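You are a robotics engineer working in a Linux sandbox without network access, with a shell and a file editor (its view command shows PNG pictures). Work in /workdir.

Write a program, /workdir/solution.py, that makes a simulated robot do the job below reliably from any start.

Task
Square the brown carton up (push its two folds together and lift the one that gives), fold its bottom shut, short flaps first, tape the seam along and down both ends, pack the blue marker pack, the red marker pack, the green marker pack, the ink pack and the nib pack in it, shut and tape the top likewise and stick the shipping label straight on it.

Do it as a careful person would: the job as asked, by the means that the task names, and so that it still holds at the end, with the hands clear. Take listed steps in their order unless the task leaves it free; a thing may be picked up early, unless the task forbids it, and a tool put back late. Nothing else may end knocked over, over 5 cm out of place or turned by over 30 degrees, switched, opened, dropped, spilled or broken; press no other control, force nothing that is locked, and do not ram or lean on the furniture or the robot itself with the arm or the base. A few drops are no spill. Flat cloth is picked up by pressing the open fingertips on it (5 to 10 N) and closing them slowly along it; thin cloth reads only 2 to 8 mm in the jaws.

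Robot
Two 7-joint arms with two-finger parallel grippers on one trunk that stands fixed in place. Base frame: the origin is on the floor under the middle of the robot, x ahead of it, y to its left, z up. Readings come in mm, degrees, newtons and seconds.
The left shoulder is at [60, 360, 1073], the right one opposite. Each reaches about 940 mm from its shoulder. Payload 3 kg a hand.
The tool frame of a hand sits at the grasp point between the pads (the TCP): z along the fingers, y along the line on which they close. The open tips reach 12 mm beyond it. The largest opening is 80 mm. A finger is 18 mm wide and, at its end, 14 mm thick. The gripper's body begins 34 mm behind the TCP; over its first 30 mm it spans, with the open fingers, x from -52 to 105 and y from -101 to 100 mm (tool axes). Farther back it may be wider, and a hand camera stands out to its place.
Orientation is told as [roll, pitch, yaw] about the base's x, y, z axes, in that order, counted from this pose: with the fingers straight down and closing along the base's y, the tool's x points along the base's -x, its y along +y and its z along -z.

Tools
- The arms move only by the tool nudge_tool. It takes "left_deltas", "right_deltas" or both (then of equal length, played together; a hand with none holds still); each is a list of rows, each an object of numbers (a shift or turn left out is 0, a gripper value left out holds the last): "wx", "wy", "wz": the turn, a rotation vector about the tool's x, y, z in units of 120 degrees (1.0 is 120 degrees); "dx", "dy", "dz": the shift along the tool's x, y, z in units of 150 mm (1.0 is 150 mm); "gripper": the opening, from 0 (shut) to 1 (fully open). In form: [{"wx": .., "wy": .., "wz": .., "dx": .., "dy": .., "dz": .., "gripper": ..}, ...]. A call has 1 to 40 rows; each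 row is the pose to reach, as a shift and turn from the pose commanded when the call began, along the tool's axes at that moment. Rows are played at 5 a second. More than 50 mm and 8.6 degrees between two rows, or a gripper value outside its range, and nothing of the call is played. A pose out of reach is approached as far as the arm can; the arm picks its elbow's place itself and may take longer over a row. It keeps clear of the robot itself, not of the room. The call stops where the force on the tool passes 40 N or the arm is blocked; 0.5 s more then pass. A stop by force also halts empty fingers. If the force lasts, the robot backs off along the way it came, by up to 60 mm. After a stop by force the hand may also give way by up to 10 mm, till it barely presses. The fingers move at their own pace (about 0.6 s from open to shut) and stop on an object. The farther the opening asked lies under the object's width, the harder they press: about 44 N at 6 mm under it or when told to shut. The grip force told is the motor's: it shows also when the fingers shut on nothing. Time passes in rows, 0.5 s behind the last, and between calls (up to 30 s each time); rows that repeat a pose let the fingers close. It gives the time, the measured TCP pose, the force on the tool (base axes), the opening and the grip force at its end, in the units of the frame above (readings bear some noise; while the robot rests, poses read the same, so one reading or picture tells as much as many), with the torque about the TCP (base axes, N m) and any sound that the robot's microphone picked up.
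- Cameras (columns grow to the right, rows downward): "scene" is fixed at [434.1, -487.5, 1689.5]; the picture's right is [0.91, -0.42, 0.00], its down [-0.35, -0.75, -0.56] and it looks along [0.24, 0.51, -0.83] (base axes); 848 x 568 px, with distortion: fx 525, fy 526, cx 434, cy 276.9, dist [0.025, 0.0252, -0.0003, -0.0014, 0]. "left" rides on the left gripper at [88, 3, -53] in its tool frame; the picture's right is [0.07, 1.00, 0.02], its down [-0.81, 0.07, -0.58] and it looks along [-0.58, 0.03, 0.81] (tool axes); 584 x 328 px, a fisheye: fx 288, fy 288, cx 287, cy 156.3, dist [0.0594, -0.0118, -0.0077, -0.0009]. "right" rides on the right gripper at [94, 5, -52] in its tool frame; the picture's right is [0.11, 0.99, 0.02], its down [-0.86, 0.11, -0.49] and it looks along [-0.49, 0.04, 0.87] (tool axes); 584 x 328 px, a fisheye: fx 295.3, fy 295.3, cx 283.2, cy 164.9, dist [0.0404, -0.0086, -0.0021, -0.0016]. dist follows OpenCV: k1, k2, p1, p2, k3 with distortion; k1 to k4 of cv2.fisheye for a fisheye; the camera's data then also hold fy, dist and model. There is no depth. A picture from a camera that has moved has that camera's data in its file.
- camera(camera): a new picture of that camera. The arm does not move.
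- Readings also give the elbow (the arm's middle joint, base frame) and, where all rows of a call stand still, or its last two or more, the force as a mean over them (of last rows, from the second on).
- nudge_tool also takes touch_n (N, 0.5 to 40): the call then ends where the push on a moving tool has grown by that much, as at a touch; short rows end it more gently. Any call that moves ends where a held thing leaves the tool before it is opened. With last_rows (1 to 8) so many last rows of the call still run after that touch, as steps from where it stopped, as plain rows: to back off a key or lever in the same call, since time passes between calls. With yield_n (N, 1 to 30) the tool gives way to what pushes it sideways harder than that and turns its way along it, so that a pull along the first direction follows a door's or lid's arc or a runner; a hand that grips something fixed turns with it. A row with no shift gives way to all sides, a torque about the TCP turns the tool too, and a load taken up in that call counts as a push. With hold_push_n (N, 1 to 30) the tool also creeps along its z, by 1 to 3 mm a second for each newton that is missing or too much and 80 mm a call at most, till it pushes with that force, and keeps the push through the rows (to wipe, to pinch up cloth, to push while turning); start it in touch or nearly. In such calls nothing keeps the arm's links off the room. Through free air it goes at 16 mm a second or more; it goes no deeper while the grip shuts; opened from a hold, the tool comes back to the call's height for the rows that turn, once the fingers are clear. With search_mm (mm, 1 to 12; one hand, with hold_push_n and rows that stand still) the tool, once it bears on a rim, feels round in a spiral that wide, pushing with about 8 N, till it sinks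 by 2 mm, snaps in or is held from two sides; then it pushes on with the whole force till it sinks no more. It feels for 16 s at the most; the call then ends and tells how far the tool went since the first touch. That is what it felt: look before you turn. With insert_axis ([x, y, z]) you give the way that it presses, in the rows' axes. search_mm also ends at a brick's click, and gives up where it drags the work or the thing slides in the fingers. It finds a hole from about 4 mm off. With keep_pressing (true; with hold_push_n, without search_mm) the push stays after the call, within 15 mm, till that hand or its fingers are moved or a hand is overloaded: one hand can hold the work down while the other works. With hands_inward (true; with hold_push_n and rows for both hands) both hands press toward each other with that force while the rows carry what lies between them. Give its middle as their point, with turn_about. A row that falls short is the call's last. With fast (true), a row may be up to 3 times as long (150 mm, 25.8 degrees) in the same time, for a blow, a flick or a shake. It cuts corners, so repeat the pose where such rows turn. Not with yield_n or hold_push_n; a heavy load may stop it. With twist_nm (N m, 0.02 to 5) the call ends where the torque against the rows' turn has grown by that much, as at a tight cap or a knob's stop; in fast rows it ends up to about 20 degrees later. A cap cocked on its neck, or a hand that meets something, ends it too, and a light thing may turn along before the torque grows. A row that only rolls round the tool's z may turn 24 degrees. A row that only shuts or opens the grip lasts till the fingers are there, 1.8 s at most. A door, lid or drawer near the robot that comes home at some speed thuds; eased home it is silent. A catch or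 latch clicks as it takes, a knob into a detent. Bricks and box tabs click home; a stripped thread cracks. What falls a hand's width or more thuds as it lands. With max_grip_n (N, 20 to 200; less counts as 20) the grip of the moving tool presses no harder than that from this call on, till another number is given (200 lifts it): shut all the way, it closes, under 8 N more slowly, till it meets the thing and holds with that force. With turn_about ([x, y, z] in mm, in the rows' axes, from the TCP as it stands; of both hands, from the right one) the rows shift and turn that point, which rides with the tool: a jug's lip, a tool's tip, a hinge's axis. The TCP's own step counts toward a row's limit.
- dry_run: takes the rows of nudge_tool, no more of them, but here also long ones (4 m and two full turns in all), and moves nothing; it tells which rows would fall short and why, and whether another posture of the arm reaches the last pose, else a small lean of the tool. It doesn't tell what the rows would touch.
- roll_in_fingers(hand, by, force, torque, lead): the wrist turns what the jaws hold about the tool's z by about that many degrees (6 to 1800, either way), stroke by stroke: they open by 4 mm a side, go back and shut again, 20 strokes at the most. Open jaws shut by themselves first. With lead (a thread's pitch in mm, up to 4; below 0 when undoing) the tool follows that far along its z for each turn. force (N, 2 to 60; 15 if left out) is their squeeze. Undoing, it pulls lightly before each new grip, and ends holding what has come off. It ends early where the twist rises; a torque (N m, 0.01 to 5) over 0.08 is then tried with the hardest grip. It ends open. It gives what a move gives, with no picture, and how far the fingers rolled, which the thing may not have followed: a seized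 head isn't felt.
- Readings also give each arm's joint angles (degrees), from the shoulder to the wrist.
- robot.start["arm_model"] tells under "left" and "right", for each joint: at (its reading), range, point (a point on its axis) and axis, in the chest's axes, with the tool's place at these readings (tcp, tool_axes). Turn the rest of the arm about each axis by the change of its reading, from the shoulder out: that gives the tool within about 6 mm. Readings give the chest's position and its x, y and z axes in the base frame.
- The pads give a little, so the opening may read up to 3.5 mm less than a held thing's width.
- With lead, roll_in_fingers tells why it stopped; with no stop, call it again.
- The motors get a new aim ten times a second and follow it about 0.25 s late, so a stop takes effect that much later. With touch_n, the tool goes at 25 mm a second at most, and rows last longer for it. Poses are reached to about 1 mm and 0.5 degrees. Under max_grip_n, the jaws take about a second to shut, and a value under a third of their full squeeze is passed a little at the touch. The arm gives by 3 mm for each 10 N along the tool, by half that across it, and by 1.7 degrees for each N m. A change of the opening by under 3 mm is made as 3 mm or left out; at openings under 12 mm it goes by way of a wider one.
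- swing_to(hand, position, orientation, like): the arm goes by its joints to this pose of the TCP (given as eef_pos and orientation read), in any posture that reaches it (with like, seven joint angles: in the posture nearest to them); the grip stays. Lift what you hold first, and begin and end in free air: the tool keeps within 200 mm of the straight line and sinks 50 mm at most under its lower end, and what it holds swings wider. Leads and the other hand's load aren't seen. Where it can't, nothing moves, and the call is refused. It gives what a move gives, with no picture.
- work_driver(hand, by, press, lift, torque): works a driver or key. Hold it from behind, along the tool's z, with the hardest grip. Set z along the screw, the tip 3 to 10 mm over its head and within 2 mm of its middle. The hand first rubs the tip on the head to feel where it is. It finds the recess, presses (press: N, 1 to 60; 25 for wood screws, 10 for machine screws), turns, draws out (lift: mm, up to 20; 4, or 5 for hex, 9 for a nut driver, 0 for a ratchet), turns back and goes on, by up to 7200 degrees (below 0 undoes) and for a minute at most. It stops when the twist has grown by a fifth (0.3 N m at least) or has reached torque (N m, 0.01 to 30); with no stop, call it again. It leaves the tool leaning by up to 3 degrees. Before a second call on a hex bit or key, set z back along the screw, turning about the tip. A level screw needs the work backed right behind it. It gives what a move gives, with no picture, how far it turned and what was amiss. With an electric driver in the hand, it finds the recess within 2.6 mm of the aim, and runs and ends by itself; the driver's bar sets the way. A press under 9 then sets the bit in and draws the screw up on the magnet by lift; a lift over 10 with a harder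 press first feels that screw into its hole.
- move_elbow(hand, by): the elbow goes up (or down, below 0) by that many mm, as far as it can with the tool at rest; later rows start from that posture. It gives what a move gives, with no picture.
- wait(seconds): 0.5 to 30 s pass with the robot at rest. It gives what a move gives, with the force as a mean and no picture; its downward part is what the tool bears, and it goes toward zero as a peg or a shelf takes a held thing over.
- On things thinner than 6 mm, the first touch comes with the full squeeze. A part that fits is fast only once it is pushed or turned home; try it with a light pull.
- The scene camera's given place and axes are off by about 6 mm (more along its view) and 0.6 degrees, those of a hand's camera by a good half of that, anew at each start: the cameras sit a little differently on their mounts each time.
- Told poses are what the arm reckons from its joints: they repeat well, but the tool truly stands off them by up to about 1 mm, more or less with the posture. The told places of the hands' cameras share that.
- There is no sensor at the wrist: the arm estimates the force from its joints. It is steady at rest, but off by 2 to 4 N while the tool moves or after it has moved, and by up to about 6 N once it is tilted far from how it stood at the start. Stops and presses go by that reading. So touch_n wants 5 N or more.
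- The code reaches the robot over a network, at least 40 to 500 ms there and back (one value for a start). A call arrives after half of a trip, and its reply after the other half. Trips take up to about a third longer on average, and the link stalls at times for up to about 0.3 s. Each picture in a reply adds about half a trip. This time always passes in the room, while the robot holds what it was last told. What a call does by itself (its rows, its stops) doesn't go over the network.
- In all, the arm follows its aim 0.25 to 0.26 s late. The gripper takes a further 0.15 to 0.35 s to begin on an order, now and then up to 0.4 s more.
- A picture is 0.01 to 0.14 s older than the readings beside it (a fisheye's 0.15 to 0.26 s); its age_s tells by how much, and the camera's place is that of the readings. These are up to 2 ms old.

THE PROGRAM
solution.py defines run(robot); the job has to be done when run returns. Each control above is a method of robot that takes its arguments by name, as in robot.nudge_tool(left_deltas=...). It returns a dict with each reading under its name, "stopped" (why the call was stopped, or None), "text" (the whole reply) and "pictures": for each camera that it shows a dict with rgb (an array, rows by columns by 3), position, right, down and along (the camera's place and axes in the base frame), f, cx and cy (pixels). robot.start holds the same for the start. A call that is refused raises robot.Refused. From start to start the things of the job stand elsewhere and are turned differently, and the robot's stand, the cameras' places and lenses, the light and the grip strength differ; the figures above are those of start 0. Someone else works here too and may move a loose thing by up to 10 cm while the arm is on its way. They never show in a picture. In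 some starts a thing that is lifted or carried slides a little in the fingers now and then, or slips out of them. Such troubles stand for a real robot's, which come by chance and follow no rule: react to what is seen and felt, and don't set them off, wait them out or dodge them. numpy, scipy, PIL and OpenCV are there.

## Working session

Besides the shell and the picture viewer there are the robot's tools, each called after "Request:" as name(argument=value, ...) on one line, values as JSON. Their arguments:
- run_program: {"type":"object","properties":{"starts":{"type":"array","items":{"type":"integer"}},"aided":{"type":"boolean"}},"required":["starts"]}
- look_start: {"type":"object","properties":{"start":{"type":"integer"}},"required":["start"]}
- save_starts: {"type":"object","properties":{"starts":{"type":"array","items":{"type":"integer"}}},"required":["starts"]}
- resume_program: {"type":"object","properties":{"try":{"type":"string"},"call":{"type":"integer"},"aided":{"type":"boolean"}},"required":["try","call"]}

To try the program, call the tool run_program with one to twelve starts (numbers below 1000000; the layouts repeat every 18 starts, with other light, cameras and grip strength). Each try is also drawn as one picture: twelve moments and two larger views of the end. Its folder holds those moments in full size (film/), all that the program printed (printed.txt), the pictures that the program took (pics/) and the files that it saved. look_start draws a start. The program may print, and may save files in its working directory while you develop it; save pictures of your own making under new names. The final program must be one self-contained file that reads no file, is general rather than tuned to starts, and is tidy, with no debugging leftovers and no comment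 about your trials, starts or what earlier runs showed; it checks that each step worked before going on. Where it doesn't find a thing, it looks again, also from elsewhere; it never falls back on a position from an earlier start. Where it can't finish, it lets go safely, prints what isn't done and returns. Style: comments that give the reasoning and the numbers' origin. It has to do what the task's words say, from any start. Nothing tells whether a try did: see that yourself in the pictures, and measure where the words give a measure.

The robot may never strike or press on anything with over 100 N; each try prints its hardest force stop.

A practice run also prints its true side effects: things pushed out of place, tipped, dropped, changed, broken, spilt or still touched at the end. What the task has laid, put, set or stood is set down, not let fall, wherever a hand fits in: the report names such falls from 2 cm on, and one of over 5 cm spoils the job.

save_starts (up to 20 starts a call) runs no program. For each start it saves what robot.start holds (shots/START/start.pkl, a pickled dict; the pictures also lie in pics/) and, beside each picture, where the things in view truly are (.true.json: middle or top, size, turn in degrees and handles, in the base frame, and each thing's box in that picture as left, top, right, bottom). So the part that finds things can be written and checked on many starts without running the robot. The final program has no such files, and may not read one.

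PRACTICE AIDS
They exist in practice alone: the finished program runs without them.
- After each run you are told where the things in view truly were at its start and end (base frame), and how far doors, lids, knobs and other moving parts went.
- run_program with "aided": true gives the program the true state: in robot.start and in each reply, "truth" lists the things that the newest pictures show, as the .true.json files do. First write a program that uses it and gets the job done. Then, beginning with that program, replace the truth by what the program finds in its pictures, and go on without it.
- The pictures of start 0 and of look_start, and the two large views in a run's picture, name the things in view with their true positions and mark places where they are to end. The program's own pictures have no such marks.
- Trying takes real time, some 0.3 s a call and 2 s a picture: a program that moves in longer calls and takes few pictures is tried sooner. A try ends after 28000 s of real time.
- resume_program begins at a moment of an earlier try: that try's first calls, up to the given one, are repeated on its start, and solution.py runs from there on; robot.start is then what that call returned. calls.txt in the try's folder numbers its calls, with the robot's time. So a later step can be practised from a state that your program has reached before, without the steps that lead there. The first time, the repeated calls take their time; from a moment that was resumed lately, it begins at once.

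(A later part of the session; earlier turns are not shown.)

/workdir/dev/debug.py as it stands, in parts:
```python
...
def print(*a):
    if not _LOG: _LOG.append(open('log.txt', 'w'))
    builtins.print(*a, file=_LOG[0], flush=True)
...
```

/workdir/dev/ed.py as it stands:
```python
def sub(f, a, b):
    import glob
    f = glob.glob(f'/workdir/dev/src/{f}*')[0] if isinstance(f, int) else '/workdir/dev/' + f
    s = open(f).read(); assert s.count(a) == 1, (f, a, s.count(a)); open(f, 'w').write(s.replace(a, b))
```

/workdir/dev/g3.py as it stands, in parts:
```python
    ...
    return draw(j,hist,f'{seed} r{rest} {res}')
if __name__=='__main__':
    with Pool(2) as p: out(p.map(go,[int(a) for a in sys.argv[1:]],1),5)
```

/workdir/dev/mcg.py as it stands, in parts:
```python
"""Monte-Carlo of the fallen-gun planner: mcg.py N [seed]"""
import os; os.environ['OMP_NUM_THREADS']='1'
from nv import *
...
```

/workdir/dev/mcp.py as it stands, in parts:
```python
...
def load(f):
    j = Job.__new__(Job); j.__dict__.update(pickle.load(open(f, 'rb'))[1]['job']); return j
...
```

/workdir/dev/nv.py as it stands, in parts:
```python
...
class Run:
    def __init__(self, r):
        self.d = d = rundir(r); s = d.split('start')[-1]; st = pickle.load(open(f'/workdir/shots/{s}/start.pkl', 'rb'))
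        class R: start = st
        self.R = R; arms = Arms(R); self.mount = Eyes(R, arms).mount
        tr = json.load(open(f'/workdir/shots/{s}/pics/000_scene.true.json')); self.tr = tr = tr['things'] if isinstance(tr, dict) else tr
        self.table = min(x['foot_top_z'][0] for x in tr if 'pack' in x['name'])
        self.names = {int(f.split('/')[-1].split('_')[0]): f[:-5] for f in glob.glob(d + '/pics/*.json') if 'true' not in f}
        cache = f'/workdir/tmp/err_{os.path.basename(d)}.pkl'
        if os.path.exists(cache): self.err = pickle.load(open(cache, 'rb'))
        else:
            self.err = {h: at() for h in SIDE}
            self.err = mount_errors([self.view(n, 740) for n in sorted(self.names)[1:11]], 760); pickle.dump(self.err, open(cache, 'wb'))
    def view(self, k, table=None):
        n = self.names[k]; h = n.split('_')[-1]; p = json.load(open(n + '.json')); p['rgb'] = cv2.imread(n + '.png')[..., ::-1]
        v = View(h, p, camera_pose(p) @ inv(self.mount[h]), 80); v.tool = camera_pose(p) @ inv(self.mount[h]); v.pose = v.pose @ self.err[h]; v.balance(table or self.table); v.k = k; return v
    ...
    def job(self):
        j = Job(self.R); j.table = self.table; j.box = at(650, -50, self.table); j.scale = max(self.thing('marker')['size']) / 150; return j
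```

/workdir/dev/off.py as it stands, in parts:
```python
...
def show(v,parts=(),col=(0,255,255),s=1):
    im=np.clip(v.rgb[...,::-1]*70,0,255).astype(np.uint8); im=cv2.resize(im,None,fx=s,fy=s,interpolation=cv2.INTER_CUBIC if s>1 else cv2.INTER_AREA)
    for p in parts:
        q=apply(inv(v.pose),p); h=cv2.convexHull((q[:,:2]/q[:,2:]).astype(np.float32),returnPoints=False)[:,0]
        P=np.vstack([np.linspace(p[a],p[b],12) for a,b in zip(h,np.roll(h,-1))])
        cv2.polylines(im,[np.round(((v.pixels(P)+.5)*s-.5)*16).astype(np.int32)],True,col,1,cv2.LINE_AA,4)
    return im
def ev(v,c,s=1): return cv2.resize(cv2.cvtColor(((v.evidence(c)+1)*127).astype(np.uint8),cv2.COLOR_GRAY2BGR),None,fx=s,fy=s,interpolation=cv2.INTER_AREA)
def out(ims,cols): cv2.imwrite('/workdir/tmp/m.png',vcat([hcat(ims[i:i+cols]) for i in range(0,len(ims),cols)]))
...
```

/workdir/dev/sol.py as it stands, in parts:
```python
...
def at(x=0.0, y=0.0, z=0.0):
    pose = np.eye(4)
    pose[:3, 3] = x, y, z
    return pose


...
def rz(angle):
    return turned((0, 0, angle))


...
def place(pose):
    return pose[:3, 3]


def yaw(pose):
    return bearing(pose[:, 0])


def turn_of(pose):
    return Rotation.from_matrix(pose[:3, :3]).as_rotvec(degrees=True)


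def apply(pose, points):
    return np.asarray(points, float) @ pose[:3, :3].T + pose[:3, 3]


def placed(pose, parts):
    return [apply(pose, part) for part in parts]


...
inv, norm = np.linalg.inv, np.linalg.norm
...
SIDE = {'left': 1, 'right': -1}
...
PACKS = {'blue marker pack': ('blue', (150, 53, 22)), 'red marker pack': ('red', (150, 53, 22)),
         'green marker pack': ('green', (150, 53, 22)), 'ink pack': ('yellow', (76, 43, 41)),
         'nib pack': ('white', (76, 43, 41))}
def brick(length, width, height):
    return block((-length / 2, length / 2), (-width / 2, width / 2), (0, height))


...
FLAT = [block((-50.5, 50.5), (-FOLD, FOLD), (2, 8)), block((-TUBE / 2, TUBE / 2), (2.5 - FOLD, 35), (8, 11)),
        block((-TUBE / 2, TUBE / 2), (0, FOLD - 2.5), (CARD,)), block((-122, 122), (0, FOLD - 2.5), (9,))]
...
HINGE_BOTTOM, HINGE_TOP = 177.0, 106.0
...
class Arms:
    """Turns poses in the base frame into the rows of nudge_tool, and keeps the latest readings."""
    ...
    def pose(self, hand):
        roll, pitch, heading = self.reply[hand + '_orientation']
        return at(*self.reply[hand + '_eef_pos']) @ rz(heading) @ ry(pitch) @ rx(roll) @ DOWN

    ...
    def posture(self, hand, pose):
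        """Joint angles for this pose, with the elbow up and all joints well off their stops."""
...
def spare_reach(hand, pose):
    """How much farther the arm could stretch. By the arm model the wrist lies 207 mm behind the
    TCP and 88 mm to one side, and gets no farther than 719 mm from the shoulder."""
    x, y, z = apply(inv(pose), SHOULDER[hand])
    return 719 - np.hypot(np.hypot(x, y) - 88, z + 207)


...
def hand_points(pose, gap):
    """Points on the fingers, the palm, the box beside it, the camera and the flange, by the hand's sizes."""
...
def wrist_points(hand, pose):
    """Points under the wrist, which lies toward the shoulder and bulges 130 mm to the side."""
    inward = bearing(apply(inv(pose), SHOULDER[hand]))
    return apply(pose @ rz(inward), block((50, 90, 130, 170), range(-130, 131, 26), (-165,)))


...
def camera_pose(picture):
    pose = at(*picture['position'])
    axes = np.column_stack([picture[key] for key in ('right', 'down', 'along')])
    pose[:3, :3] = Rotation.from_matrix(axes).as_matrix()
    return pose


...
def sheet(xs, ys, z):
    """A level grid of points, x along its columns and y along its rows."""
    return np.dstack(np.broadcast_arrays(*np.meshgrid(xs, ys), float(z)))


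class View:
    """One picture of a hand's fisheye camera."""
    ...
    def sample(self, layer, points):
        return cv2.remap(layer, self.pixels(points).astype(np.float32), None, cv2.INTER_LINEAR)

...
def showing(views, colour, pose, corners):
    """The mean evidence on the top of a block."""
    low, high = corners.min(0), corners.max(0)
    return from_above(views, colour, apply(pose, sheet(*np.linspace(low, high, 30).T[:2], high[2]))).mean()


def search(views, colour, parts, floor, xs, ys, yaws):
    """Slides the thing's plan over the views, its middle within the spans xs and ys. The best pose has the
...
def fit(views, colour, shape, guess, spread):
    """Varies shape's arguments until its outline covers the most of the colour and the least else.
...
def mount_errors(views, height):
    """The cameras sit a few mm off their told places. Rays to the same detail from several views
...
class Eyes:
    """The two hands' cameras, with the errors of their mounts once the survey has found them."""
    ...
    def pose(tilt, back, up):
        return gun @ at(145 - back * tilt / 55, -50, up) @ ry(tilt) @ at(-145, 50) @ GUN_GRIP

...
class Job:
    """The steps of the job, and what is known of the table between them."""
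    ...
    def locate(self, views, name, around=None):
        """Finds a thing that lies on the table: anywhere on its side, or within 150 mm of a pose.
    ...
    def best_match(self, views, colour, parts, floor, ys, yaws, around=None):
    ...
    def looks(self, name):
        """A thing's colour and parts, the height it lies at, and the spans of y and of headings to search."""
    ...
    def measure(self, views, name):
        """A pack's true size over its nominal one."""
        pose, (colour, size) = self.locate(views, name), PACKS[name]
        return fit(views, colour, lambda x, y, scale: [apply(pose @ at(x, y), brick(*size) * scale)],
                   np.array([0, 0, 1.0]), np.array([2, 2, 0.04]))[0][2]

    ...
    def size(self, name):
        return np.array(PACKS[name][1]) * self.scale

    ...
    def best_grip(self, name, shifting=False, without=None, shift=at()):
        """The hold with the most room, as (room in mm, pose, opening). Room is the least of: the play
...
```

View /workdir/runs/130_start257/film.png

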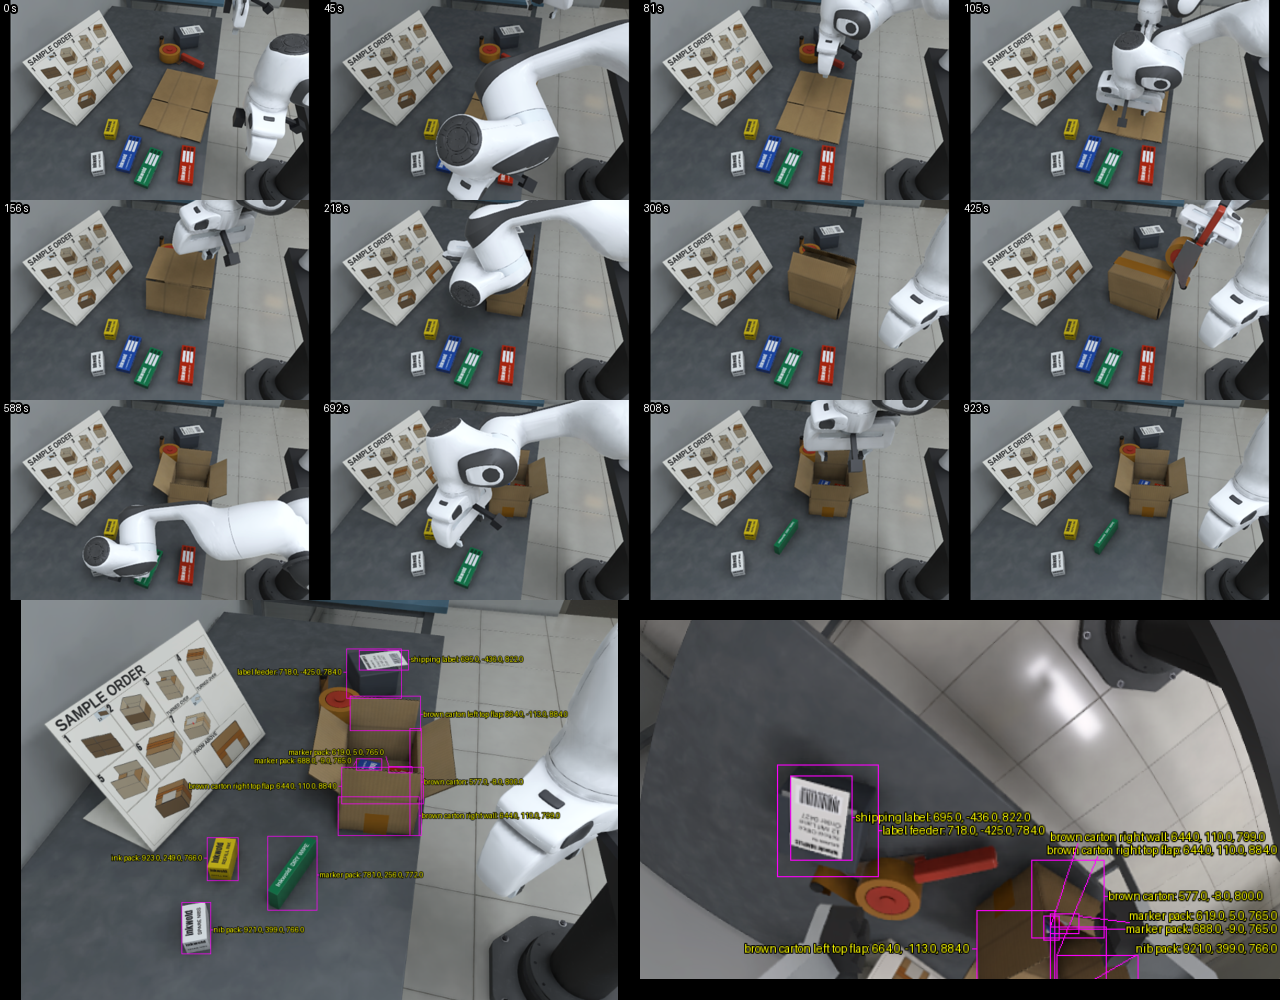

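View /workdir/runs/130_start263/film.png

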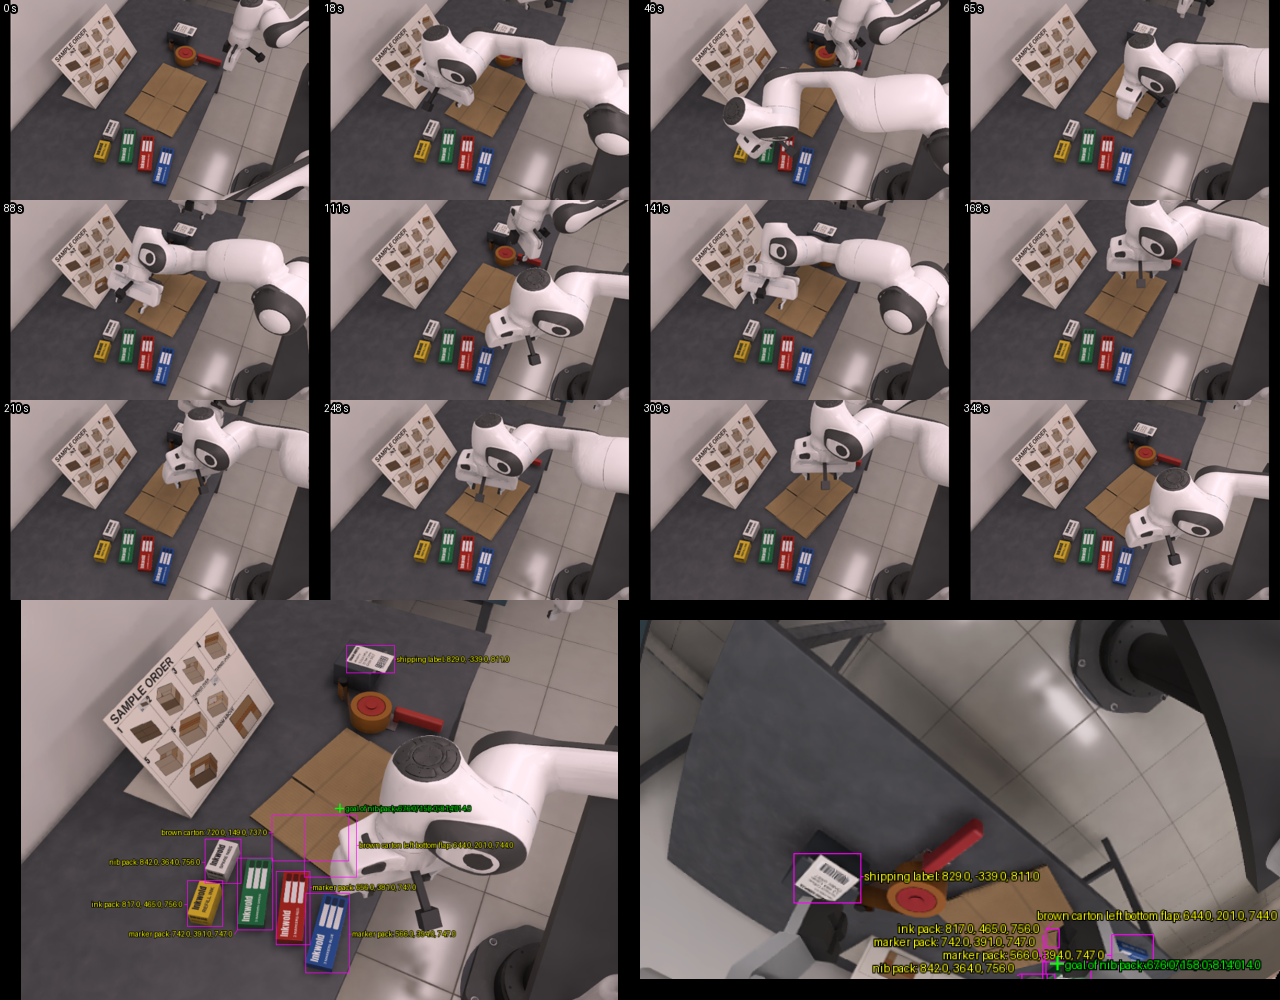

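View /workdir/runs/130_start265/film.png

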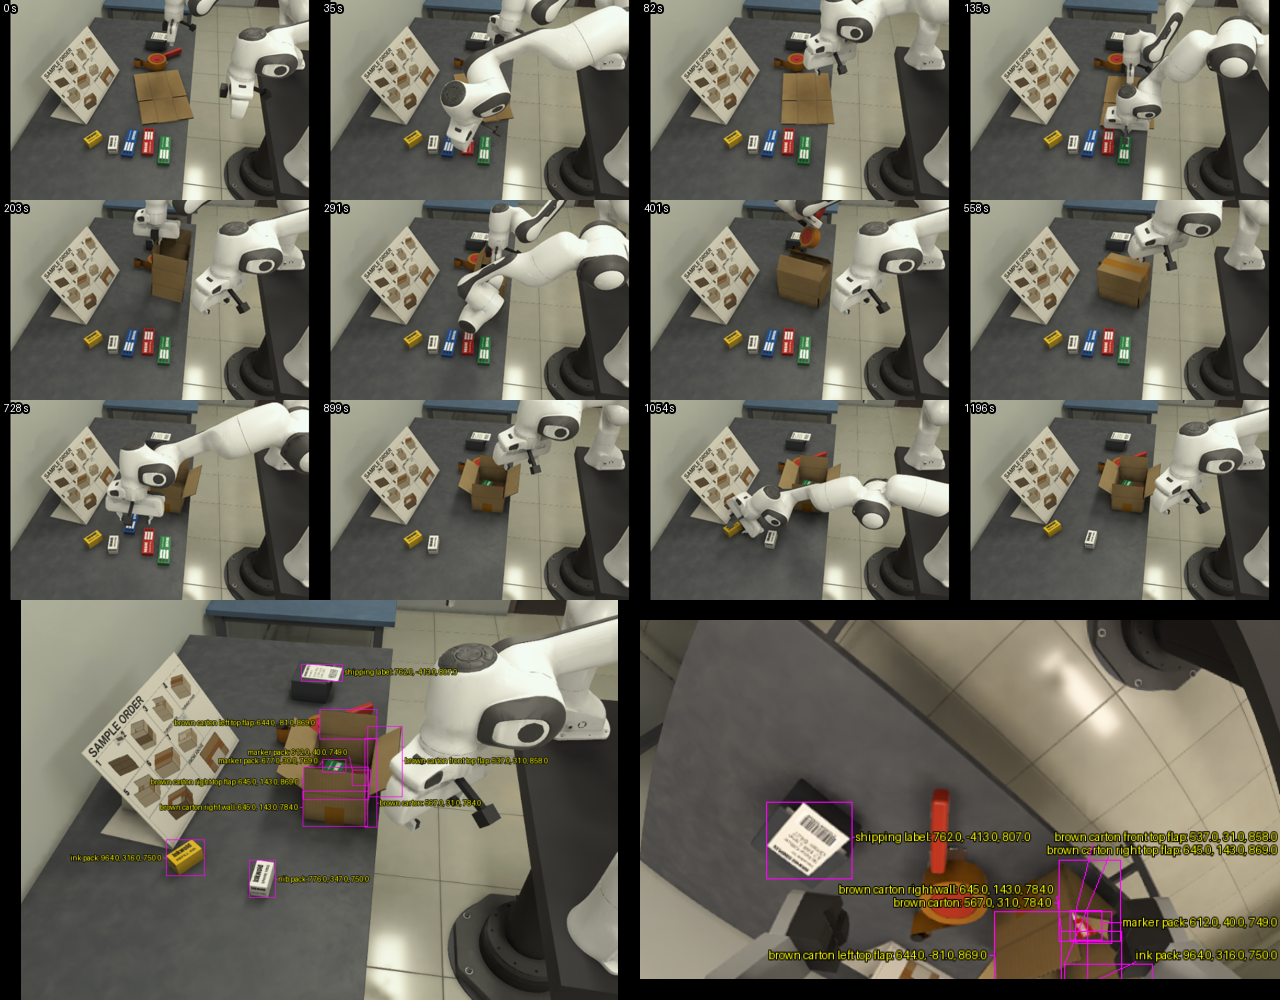

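```bash
cd /workdir/dev; cat > n9.py <<'E'
from nv import *
r=Run('130.263'); ks=sorted(r.names); print(ks); print('table',r.table, 'scale', r.job().scale)
r.err={h:at() for h in SIDE}; j=Job(r.R); ims=[]
for a in range(3):
    views=[r.view(k,j.table) for k in ks[1+10*a:11+10*a]]
    e=mount_errors(views,j.table+20); r.err={h:r.err[h]@e[h] for h in SIDE}
    for v in views: v.pose=v.pose@e[v.hand]
    print({h:np.r_[place(r.err[h]),turn_of(r.err[h])] for h in SIDE})
    flat=j.locate(views,'flat carton')
    (x,y,j.table,h),m=fit(views,'brown',lambda x,y,z,t:placed(at(x,y,z)@rz(t),FLAT),np.r_[place(flat),yaw(flat)],np.array([4,4,6,1])); j.box=at(x,y,j.table)@rz(h)
    print(x,y,j.table,h,m)
    j.scale=np.median([j.measure(views,n) for n in PACKS if n!='nib pack']); print(j.scale)
    for n in (*PACKS,'label'): m,p=j.best_match(views,*j.looks(n)); print(n,round(m,2),place(p),round(yaw(p)), np.round(search(views,*j.looks(n)[:3],(430,1130),*j.looks(n)[3:]),2))
    if a==0:
        for v in views[:2]+views[4:5]: ims+=[show(v,placed(j.box,FLAT)),ev(v,'brown'),ev(v,'white')]
out(ims,3)
E
python3 n9.py
```

```text
[0, 5, 6, 11, 12, 18, 19, 24, 25, 30, 31, 47, 48, 53, 54, 60, 61, 66, 67, 72, 73, 88, 89, 94, 95, 100, 101, 106, 107, 112, 113, 118, 119, 133, 134, 148, 149, 163, 164, 169, 179, 180, 185, 197, 198, 202, 212, 213, 226, 227, 232, 233]
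table 736.0 scale 1.0333333333333334
{'left': array([ 2.9,  1.1, -6.4, -0. ,  0.1, -0.3]), 'right': array([ 2.5,  0.1, -1.1,  0.3,  0.3,  0. ])}
717.9343581142467 75.43602580946384 736.068942547398 -1.3740972037615196 0.9830761697806231
1.039505606340973
blue marker pack 0.89 [565.6 395.3 736.1] 105 [  1.7 565.  396.4 100. ]
red marker pack 0.96 [654.7 381.4 736.1] 114 [  1.5 655.  381.4 110. ]
green marker pack 0.76 [741.6 391.5 736.1] 115 [  1.4 742.  390.4 120. ]
ink pack 0.68 [816.4 465.2 736.1] 108 [  1.  814.  465.4 130. ]
nib pack 0 [840.2 364.6 736.1] 101 [  1.3 838.  363.4 100. ]
label 0.96 [ 827.5 -339.7  811.1] 4 [   1.8  829.  -341.     6. ]
{'left': array([ 3.1,  0.8, -6.6, -0. ,  0.1, -0.2]), 'right': array([ 1.8,  0.3, -1.2,  0.3,  0.4, -0. ])}
718.2893138524406 75.55804086226384 734.7782736503657 -1.1720077191800022 0.832367691141919
1.0426902909440687
blue marker pack 0.88 [565.4 395.5 734.8] 104 [  1.7 565.  396.6 100. ]
red marker pack 0.96 [654.8 381.7 734.8] 115 [  1.3 655.  381.6 110. ]
green marker pack 0.75 [742.  391.4 734.8] 115 [  1.4 742.  390.6 120. ]
ink pack 0.68 [816.7 465.7 734.8] 107 [  1.  814.  465.6 110. ]
nib pack 0 [840.6 364.2 734.8] 102 [  1.3 841.  363.6 100. ]
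label 0.96 [ 828.5 -339.5  809.8] 4 [   1.8  829.  -341.     6. ]
{'left': array([ 2.9,  1.4, -6.7,  0. ,  0.1, -0.3]), 'right': array([ 2.3, -0.1, -0.8,  0.3,  0.3,  0. ])}
718.382905834217 75.76049596415167 734.2122737076282 -1.3173346552226506 0.7125984245764182
1.0435357753921197
blue marker pack 0.89 [565.  395.4 734.2] 104 [  1.6 565.  396.8 100. ]
red marker pack 0.95 [655.9 381.5 734.2] 114 [  1.5 658.  381.8 110. ]
green marker pack 0.76 [741.7 391.5 734.2] 116 [  1.5 742.  393.8 120. ]
ink pack 0.61 [816.8 465.8 734.2] 107 [  0.9 817.  465.8 130. ]
nib pack 0.79 [840.5 364.4 734.2] 102 [  1.5 841.  363.8 100. ]
label 0.96 [ 827.9 -339.7  809.2] 4 [   1.8  829.  -341.     6. ]
```

View /workdir/tmp/m.png

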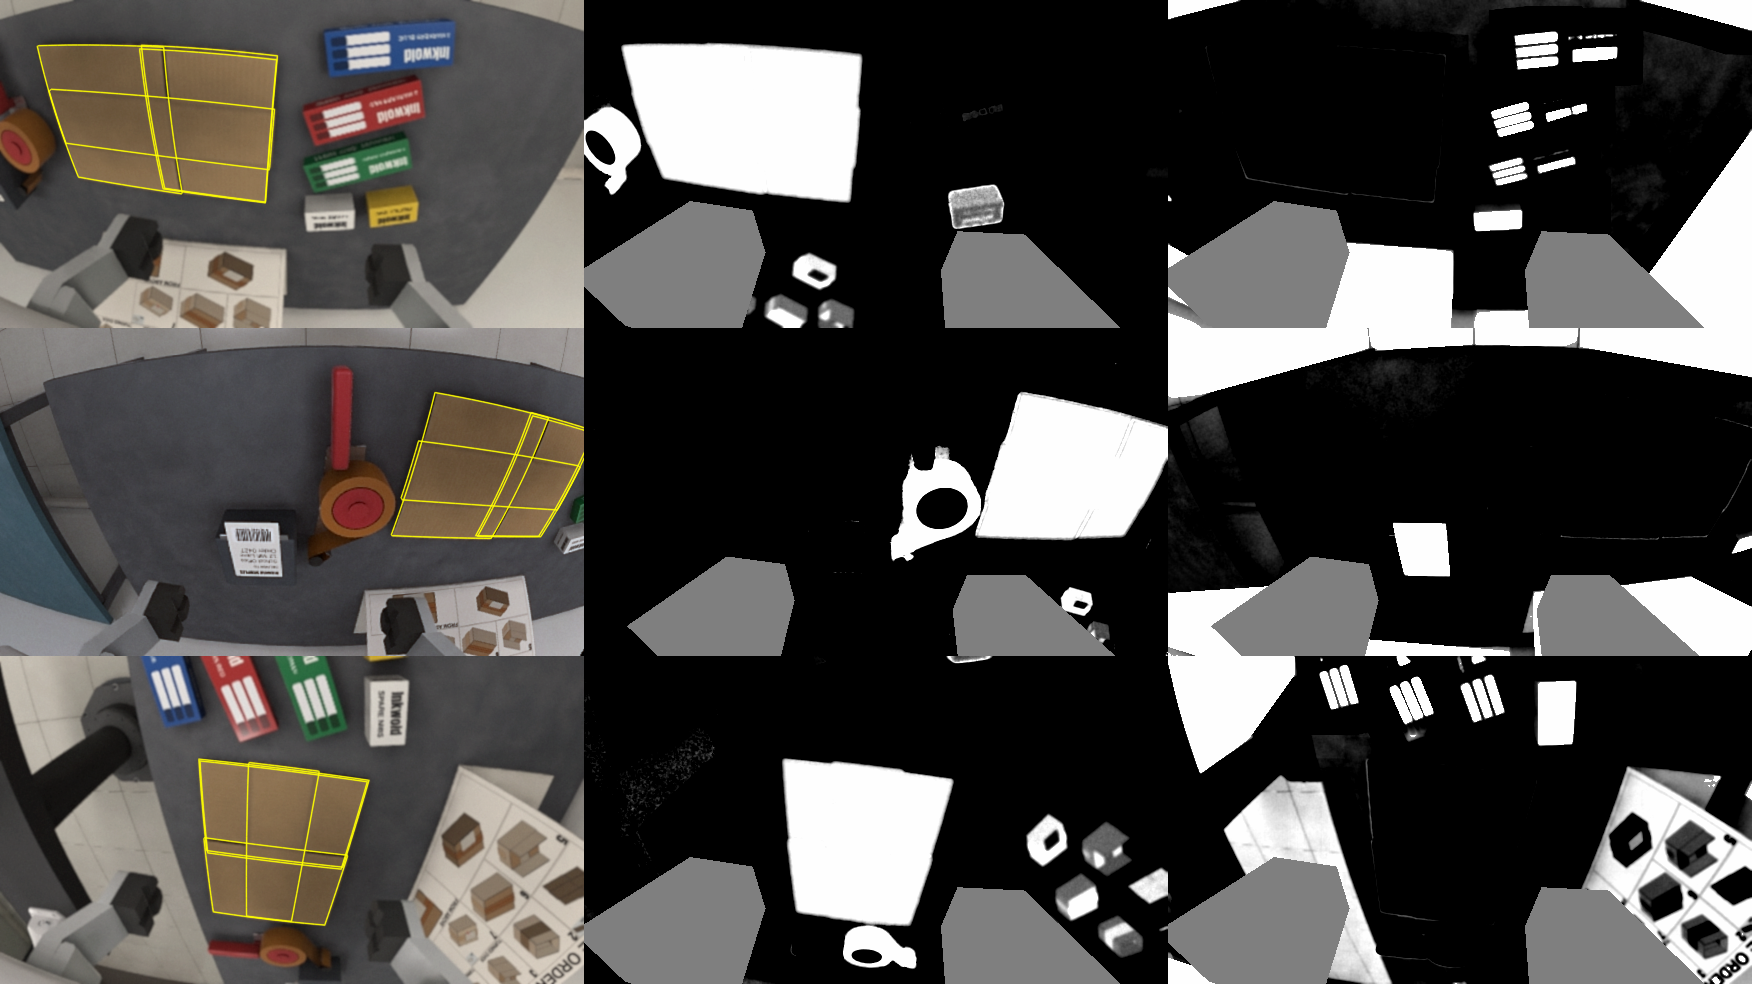

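```bash
cd /workdir/dev; cat > n9.py <<'E'
from nv import *
r=Run('130.263'); ks=sorted(r.names); B=at(718,75.5,736)@rz(-1.3); ims=[]
for k in ks[1:40]:
    v=r.view(k); raw=cv2.imread(r.names[k]+'.png')[...,::-1].astype(np.float32)
    P=apply(B,sheet(range(-100,100,10),range(-150,150,10),8)); c=np.median(v.sample(raw,P)[v.sample(v.clear,P)>.99],axis=0) if (v.sample(v.clear,P)>.99).any() else 0
    s=showing([v],'brown',B,np.vstack(FLAT))
    print(k,v.hand,'bal',(raw.sum((0,1))/v.rgb.sum((0,1))).round(),'carton',c,round(float(s),2))
for k in (118,119,134): v=r.view(k); ims+=[cv2.imread(r.names[k]+'.png'),show(v),ev(v,'brown')]
out(ims,3)
E
python3 n9.py
```

```text
5 left bal [62. 61. 65.] carton [103.9  83.2  63.2] 0.9
6 right bal [74. 59. 53.] carton [119.   74.8  47.7] 0.86
11 left bal [69. 69. 73.] carton [123.4  99.1  76. ] 0.58
12 right bal [78. 60. 53.] carton [109.2  68.5  43.3] 0.22
18 left bal [58. 58. 61.] carton [101.   81.   61.4] 0.92
19 right bal [67. 50. 46.] carton 0 0.07
24 left bal [63. 65. 68.] carton [113.1  90.8  69.5] 0.28
25 right bal [54. 62. 54.] carton [112.   70.   44.2] 0.38
30 left bal [66. 65. 69.] carton [117.   93.9  71.7] 0.92
31 right bal [40. 52. 52.] carton [111.   69.6  44. ] 0.47
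47 left bal [64. 63. 67.] carton [107.   85.8  65.3] 0.89
48 right bal [71. 57. 51.] carton [115.2  72.1  46. ] 0.86
53 left bal [64. 64. 68.] carton [114.7  92.   70.5] 0.58
54 right bal [82. 63. 56.] carton [115.1  72.5  46.2] 0.23
60 left bal [62. 61. 65.] carton [106.7  85.5  65.3] 0.92
61 right bal [75. 57. 53.] carton 0 0.06
66 left bal [67. 69. 72.] carton [118.5  95.5  73.1] 0.27
67 right bal [47. 57. 47.] carton [102.1  63.2  39.6] -0.36
72 left bal [65. 64. 68.] carton [115.2  92.2  70.6] 0.92
73 right bal [42. 55. 58.] carton [117.7  74.   46.9] 0.73
88 left bal [67. 67. 71.] carton [114.9  92.4  70.9] 0.85
89 right bal [45. 47. 42.] carton [116.9  73.6  47.1] 0.86
94 left bal [66. 65. 69.] carton [120.4  96.8  73.7] 0.46
95 right bal [82. 66. 57.] carton [130.4  82.   52.6] 0.5
100 left bal [62. 62. 65.] carton [103.   82.4  62.7] 0.92
101 right bal [75. 57. 53.] carton [94.  57.7 35.5] 0.05
106 left bal [70. 72. 75.] carton [125.4 100.4  76.8] 0.26
107 right bal [55. 63. 53.] carton [120.1  75.3  47.7] -0.07
112 left bal [59. 59. 62.] carton [102.5  82.   62.2] 0.93
113 right bal [44. 57. 52.] carton [113.7  71.   45.1] -0.04
118 left bal [66. 65. 69.] carton [111.   89.1  68. ] 0.89
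119 right bal [43. 58. 45.] carton [109.1  68.2  43. ] -1.0
133 left bal [60. 59. 63.] carton [102.   81.8  62.2] 0.9
134 right bal [46. 61. 47.] carton [115.6  72.3  45.9] -1.0
148 left bal [62. 61. 65.] carton [109.6  88.   67.1] 0.89
149 right bal [43. 64. 45.] carton [121.1  76.   48.4] -1.0
163 left bal [66. 64. 68.] carton [110.   88.4  67.5] 0.89
164 right bal [47. 55. 73.] carton [115.4  72.4  46. ] 1.0
169 left bal [60. 60. 63.] carton [116.2  93.   70.8] 0.76
```

View /workdir/tmp/m.png

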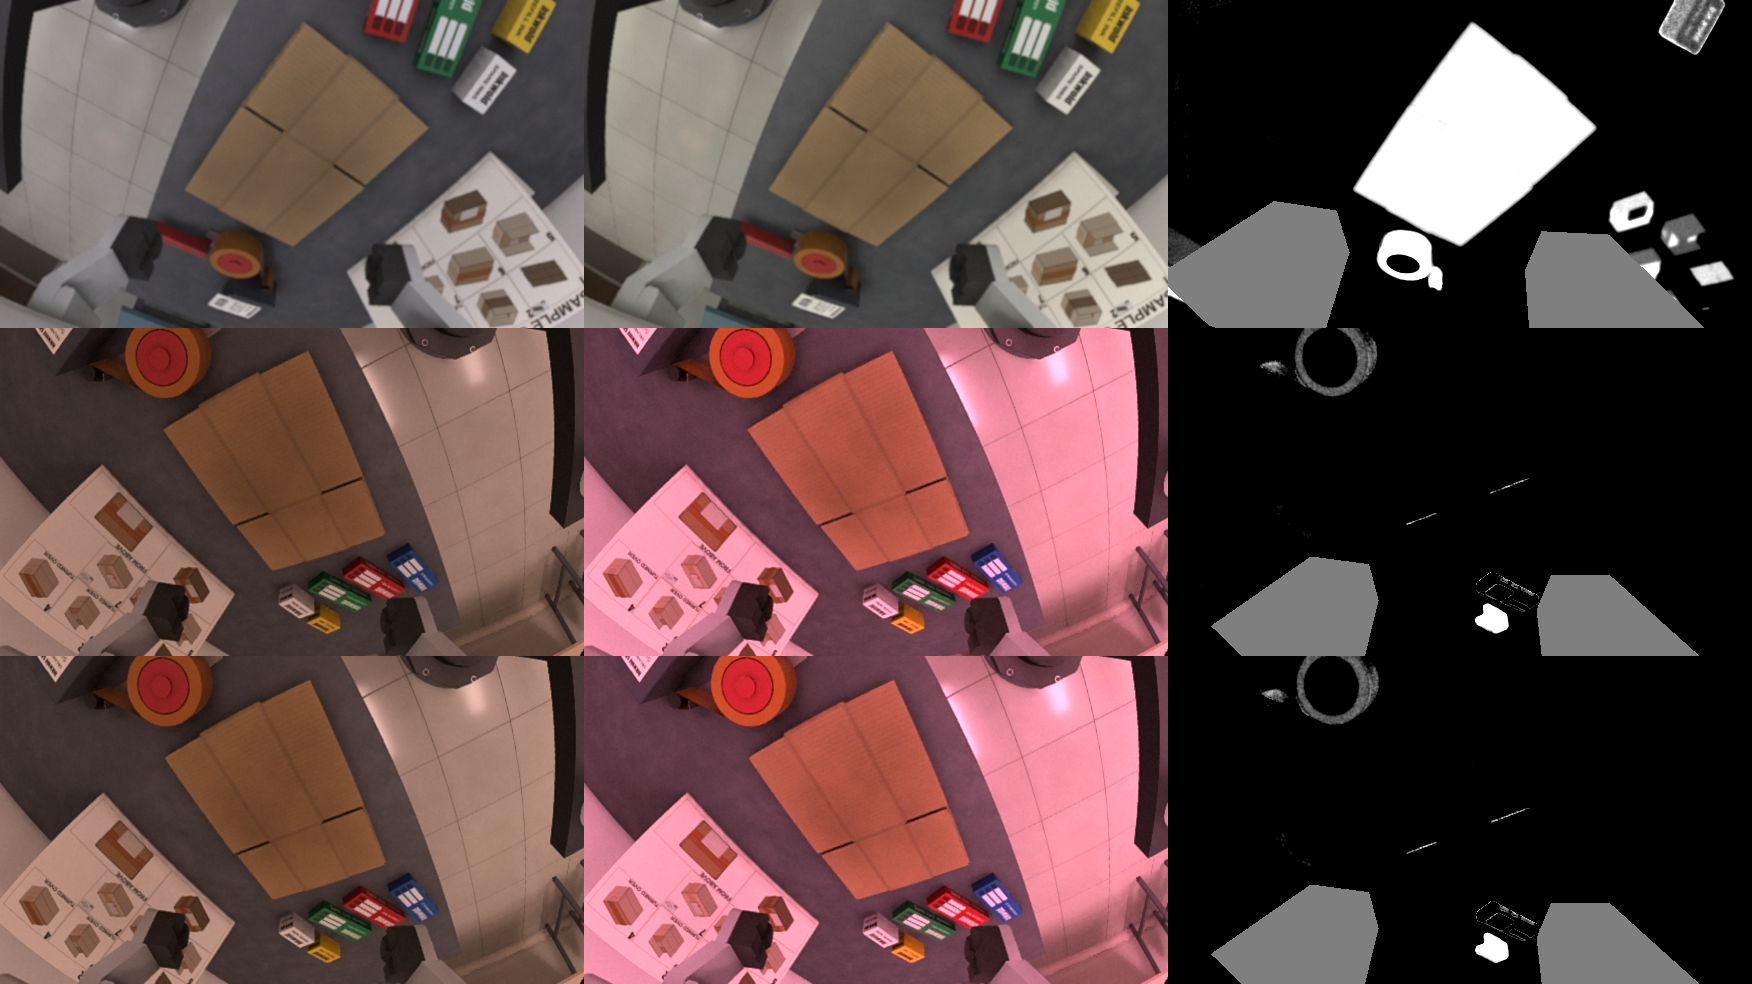

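```bash
cd /workdir/dev; cat > n10.py <<'E'
import os; os.environ['OMP_NUM_THREADS']='1'
from nv import *
from multiprocessing import Pool
cv2.setNumThreads(1)
View.balance=lambda s,t:None
def one(d):
    r0=os.path.basename(d).replace('_start','.'); s=r0.split('.')[1]
    st=pickle.load(open(f'/workdir/shots/{s}/start.pkl','rb'))
    class R: start=st
    mount=Eyes(R,Arms(R)).mount; o=[]
    for f in sorted(glob.glob(d+'/pics/*.json')):
        if 'true' in f or 'scene' in f or '/000_' in f: continue
        h=f[:-5].split('_')[-1]; p=json.load(open(f)); p['rgb']=cv2.imread(f[:-5]+'.png')[...,::-1]
        v=View(h,p,camera_pose(p)@inv(mount[h]),80)
        ground=sheet(range(540,950,10),range(-550,550,10),740); seen=v.sample(v.rgb,ground)[v.sample(v.clear,ground)>.99]
        o.append((f[:-5],h,v.rgb[::8,::8].reshape(-1,3).astype(np.uint8),seen.astype(np.float16)))
    return r0,o
if __name__=='__main__':
    D=[d for n in ('111','112','117','120','122','130') for d in sorted(glob.glob(f'/workdir/runs/{n}_start2??'))]
    with Pool(2) as p: pickle.dump(p.map(one,D,1),open('/workdir/tmp/bal.pkl','wb'))
E
time python3 n10.py; cat > n11.py <<'E'
import pickle,numpy as np
np.set_printoptions(precision=2,suppress=True,linewidth=200)
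D=pickle.load(open('/workdir/tmp/bal.pkl','rb'))
def old(a,seen):
    g=seen[seen[:,0]<1.25*seen[:,2]]; return np.median(g if len(g)>50 else a,axis=0)
def new(a,seen):
    w=lambda p:np.log((p[:,0]+1)/(p[:,2]+1)); q=np.quantile(w(a),.25)
    g=seen[abs(w(seen)-q)<.2]; return np.median(g if len(g)>50 else a,axis=0)
rows=[];ch=[]
for r,o in D:
    for h in('left','right'):
        P=[x for x in o if x[1]==h]; res=[]
        for f in(old,new):
            W=np.array([f(x[2].astype(float),x[3].astype(float)) for x in P]); C=np.log(W[:,:2]/W[:,2:]); m=np.median(C,0); dev=abs(C-m).max(1)
            res.append((np.exp(m),dev.max(),P[dev.argmax()][0].split('/')[-1],W))
        d=abs(np.log(res[0][3]/res[1][3])).max(1); ch+=[(x,p[0]) for x,p in zip(d,P)]
        rows.append((r,h,res[1][0],res[0][1],res[1][1],res[1][2],res[1][3][:,1].min(),res[1][3][:,1].max()))
print('R/B',np.quantile([x[2][0] for x in rows],(0,.02,.1,.5,.9,.98,1)),'G/B',np.quantile([x[2][1] for x in rows],(0,.02,.1,.5,.9,.98,1)))
print('old dev',np.sort([x[3] for x in rows])[-10:]); print('new dev',np.sort([x[4] for x in rows])[-10:])
for x in sorted(rows,key=lambda x:-x[4])[:5]: print(x)
print('level',min(x[6] for x in rows),max(x[7] for x in rows))
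ch=[c for c in ch if '263' not in c[1].split('/')[3]]; print(np.quantile([c[0] for c in ch],(.5,.9,.99,.999,1)),[(round(a,2),b[14:]) for a,b in sorted(ch)[-6:]])
E
python3 n11.py
```

```text
R/B [0.72 0.79 0.86 0.94 1.06 1.13 1.33] G/B [0.83 0.86 0.89 0.96 1.05 1.1  1.11]
old dev [0.08 0.08 0.09 0.09 0.11 0.12 0.14 0.15 0.24 0.6 ]
new dev [0.04 0.04 0.04 0.04 0.04 0.05 0.05 0.07 0.08 0.09]
('122.250', 'right', array([0.97, 1.02]), np.float64(0.13841368434883763), np.float64(0.09379319668530205), '490_right', np.float64(62.0), np.float64(103.5625))
('130.262', 'left', array([1.01, 1.03]), np.float64(0.08372735884327848), np.float64(0.07870306102772974), '465_left', np.float64(66.75), np.float64(137.8125))
('130.261', 'right', array([1.1 , 1.11]), np.float64(0.06775472758331302), np.float64(0.06522218449701998), '258_right', np.float64(47.875), np.float64(70.25))
('130.258', 'right', array([1.08, 1.09]), np.float64(0.03661646029818259), np.float64(0.052235122221017005), '758_right', np.float64(59.34375), np.float64(85.5))
('122.243', 'right', array([0.95, 1.04]), np.float64(0.08389696477563684), np.float64(0.04514482150252356), '427_right', np.float64(46.75), np.float64(77.0))
level 39.71875 137.8125
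[0.   0.01 0.04 0.09 0.22] [(np.float64(0.09), '120_start231/pics/521_left'), (np.float64(0.09), '130_start261/pics/258_right'), (np.float64(0.11), '130_start260/pics/308_left'), (np.float64(0.14), '130_start260/pics/226_right'), (np.float64(0.21), '120_start231/pics/018_left'), (np.float64(0.22), '122_start242/pics/332_left')]
real	0m33.322s
user	0m51.410s
sys	0m2.664s
```

```bash
cd /workdir/dev; cat >> n11.py <<'E'
import cv2
from off import out
A={x[0][14:]:x for r,o in D for x in o}; ims=[]
for n in ('122_start242/pics/332_left','120_start231/pics/018_left','130_start260/pics/226_right','130_start262/pics/465_left','122_start250/pics/490_right','130_start260/pics/308_left'):
    x=A[n]; im=cv2.resize(cv2.imread(x[0]+'.png'),None,fx=.7,fy=.7); t=f'{old(x[2].astype(float),x[3].astype(float)).round()} {new(x[2].astype(float),x[3].astype(float)).round()}'
    ims.append(cv2.putText(im,t,(3,14),0,.5,(0,255,255)))
out(ims,3)
E
python3 n11.py >/dev/null
```

```text
(no output)
```

View /workdir/tmp/m.png

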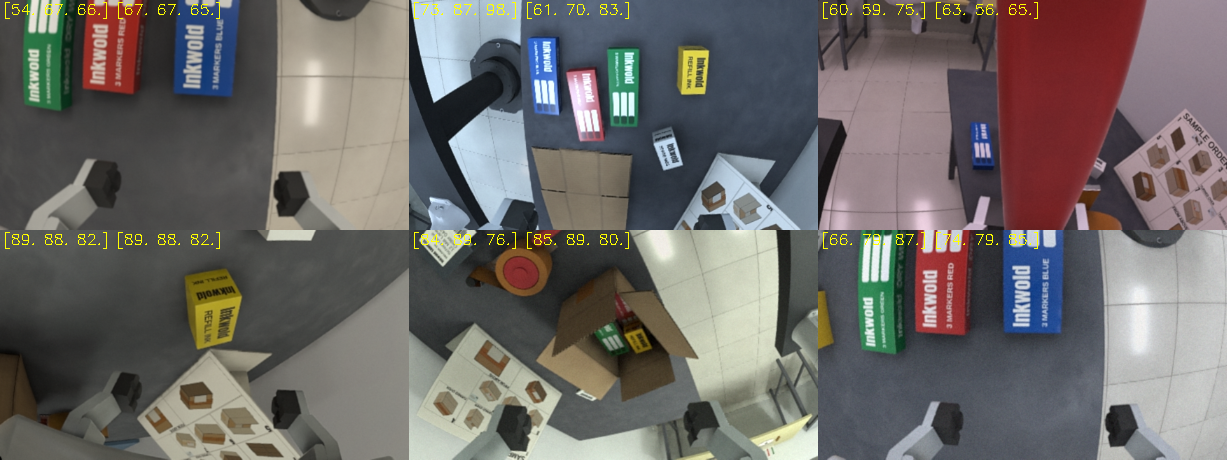

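```bash
cd /workdir/dev; python3 - <<'E'
from ed import sub
sub(30,'''        """Scales the colours so that the grey table top reads 1: that takes out light and colour cast."""
        ground = sheet(range(540, 950, 10), range(-550, 550, 10), table)
        seen = self.sample(self.rgb, ground)[self.sample(self.clear, ground) > 0.99]
        grey = seen[seen[:, 0] < 1.25 * seen[:, 2]]
''','''        """Scales the colours so that the grey table top reads 1: that takes out light and colour cast.
        Whatever the cast, less than a quarter of a picture is colder than grey, and card is warmer by 0.5."""
        def warmth(colours):
            return np.log((colours[..., 0] + 1) / (colours[..., 2] + 1))

        ground = sheet(range(540, 950, 10), range(-550, 550, 10), table)
        seen = self.sample(self.rgb, ground)[self.sample(self.clear, ground) > 0.99]
        grey = seen[abs(warmth(seen) - np.quantile(warmth(self.rgb), 0.25)) < 0.2]
''')
E
python3 build.py; rm -f ../tmp/err_130_start263.pkl; cat > n9.py <<'E'
from nv import *
r=Run('130.265'); j=r.job(); ks=sorted(r.names); print(r.table,j.scale,[(k,r.names[k][-1]) for k in ks[-42:]])
j.box=at(644,31,r.table)@rz(-90); j.hinge=HINGE_TOP; j.tallest=180
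j.where={'ink pack':at(964,316,r.table)@rz(-126),'nib pack':at(776,347,r.table)@rz(-90)}
room,g,gap=j.best_grip('ink pack',True); print(room,gap,place(g)-(0,0,r.table),np.degrees(np.arccos(-g[2,2])),spare_reach('left',g),hand_points(g,gap)[:,2].min()-r.table,wrist_points('left',g)[:,2].min()-r.table, j.arms.posture('left',g), np.degrees(np.arcsin(g[2,:2])))
ims=[]
for k in ks[-8:]:
    v=r.view(k)
    if v.hand=='left': ims.append(show(v,[apply(j.where['ink pack'],brick(*j.size('ink pack')))],s=.7))
out(ims,3)
E
python3 n9.py; tail -62 ../runs/130_start265/calls.txt | awk '{printf "%s:%s:%s ",$1,$2,substr($4,1,2)}'
```

```text
732.0 0.9133333333333333 [(431, 't'), (434, 't'), (451, 't'), (455, 't'), (456, 't'), (461, 't'), (465, 't'), (468, 't'), (484, 't'), (488, 't'), (489, 't'), (495, 't'), (498, 't'), (501, 't'), (513, 't'), (516, 't'), (520, 't'), (532, 't'), (533, 't'), (538, 't'), (541, 't'), (545, 't'), (556, 't'), (557, 't'), (562, 't'), (565, 't'), (568, 't'), (580, 't'), (581, 't'), (586, 't'), (589, 't'), (592, 't'), (604, 't'), (605, 't'), (610, 't'), (613, 't'), (616, 't'), (627, 't'), (628, 't'), (633, 't'), (637, 't'), (640, 't')]
-8.836127246801766 68.942413345805 [950.1 296.9  27.8] 39.28898763502205 -5.040593580725499 -11.006961543712123 38.01806678352989 [   5.2   92.    -3.7   27.1   -1.6   21.7 -111.4] [18.1 33.5]
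528:1075.6:sw 529:1077.3:nu 530:1077.6:ca 531:1080.4:sw 532:1082.1:nu 533:1082.4:ca 534:1089.8:sw 535:1092.4:nu 536:1092.7:ca 537:1094.6:nu 538:1096.6:nu 539:1098.5:nu 540:1100.1:nu 541:1102.0:nu 542:1105.1:sw 543:1106.3:nu 544:1107.9:sw 545:1110.3:sw 546:1112.8:nu 547:1113.0:ca 548:1113.4:ca 549:1115.3:sw 550:1116.5:nu 551:1119.3:sw 552:1121.0:nu 553:1121.3:ca 554:1124.1:sw 555:1125.8:nu 556:1126.1:ca 557:1133.8:sw 558:1136.3:nu 559:1136.6:ca 560:1138.5:nu 561:1140.5:nu 562:1142.4:nu 563:1144.0:nu 564:1145.9:nu 565:1149.0:sw 566:1150.2:nu 567:1152.9:sw 568:1154.7:sw 569:1157.2:nu 570:1157.6:ca 571:1157.9:ca 572:1160.3:sw 573:1161.5:nu 574:1164.5:sw 575:1166.2:nu 576:1166.5:ca 577:1169.3:sw 578:1171.0:nu 579:1171.3:ca 580:1179.4:sw 581:1181.9:nu 582:1182.2:ca 583:1184.1:nu 584:1186.3:nu 585:1188.2:nu 586:1190.0:nu 587:1191.9:nu 588:1195.0:sw 589:1196.1:nu 
```

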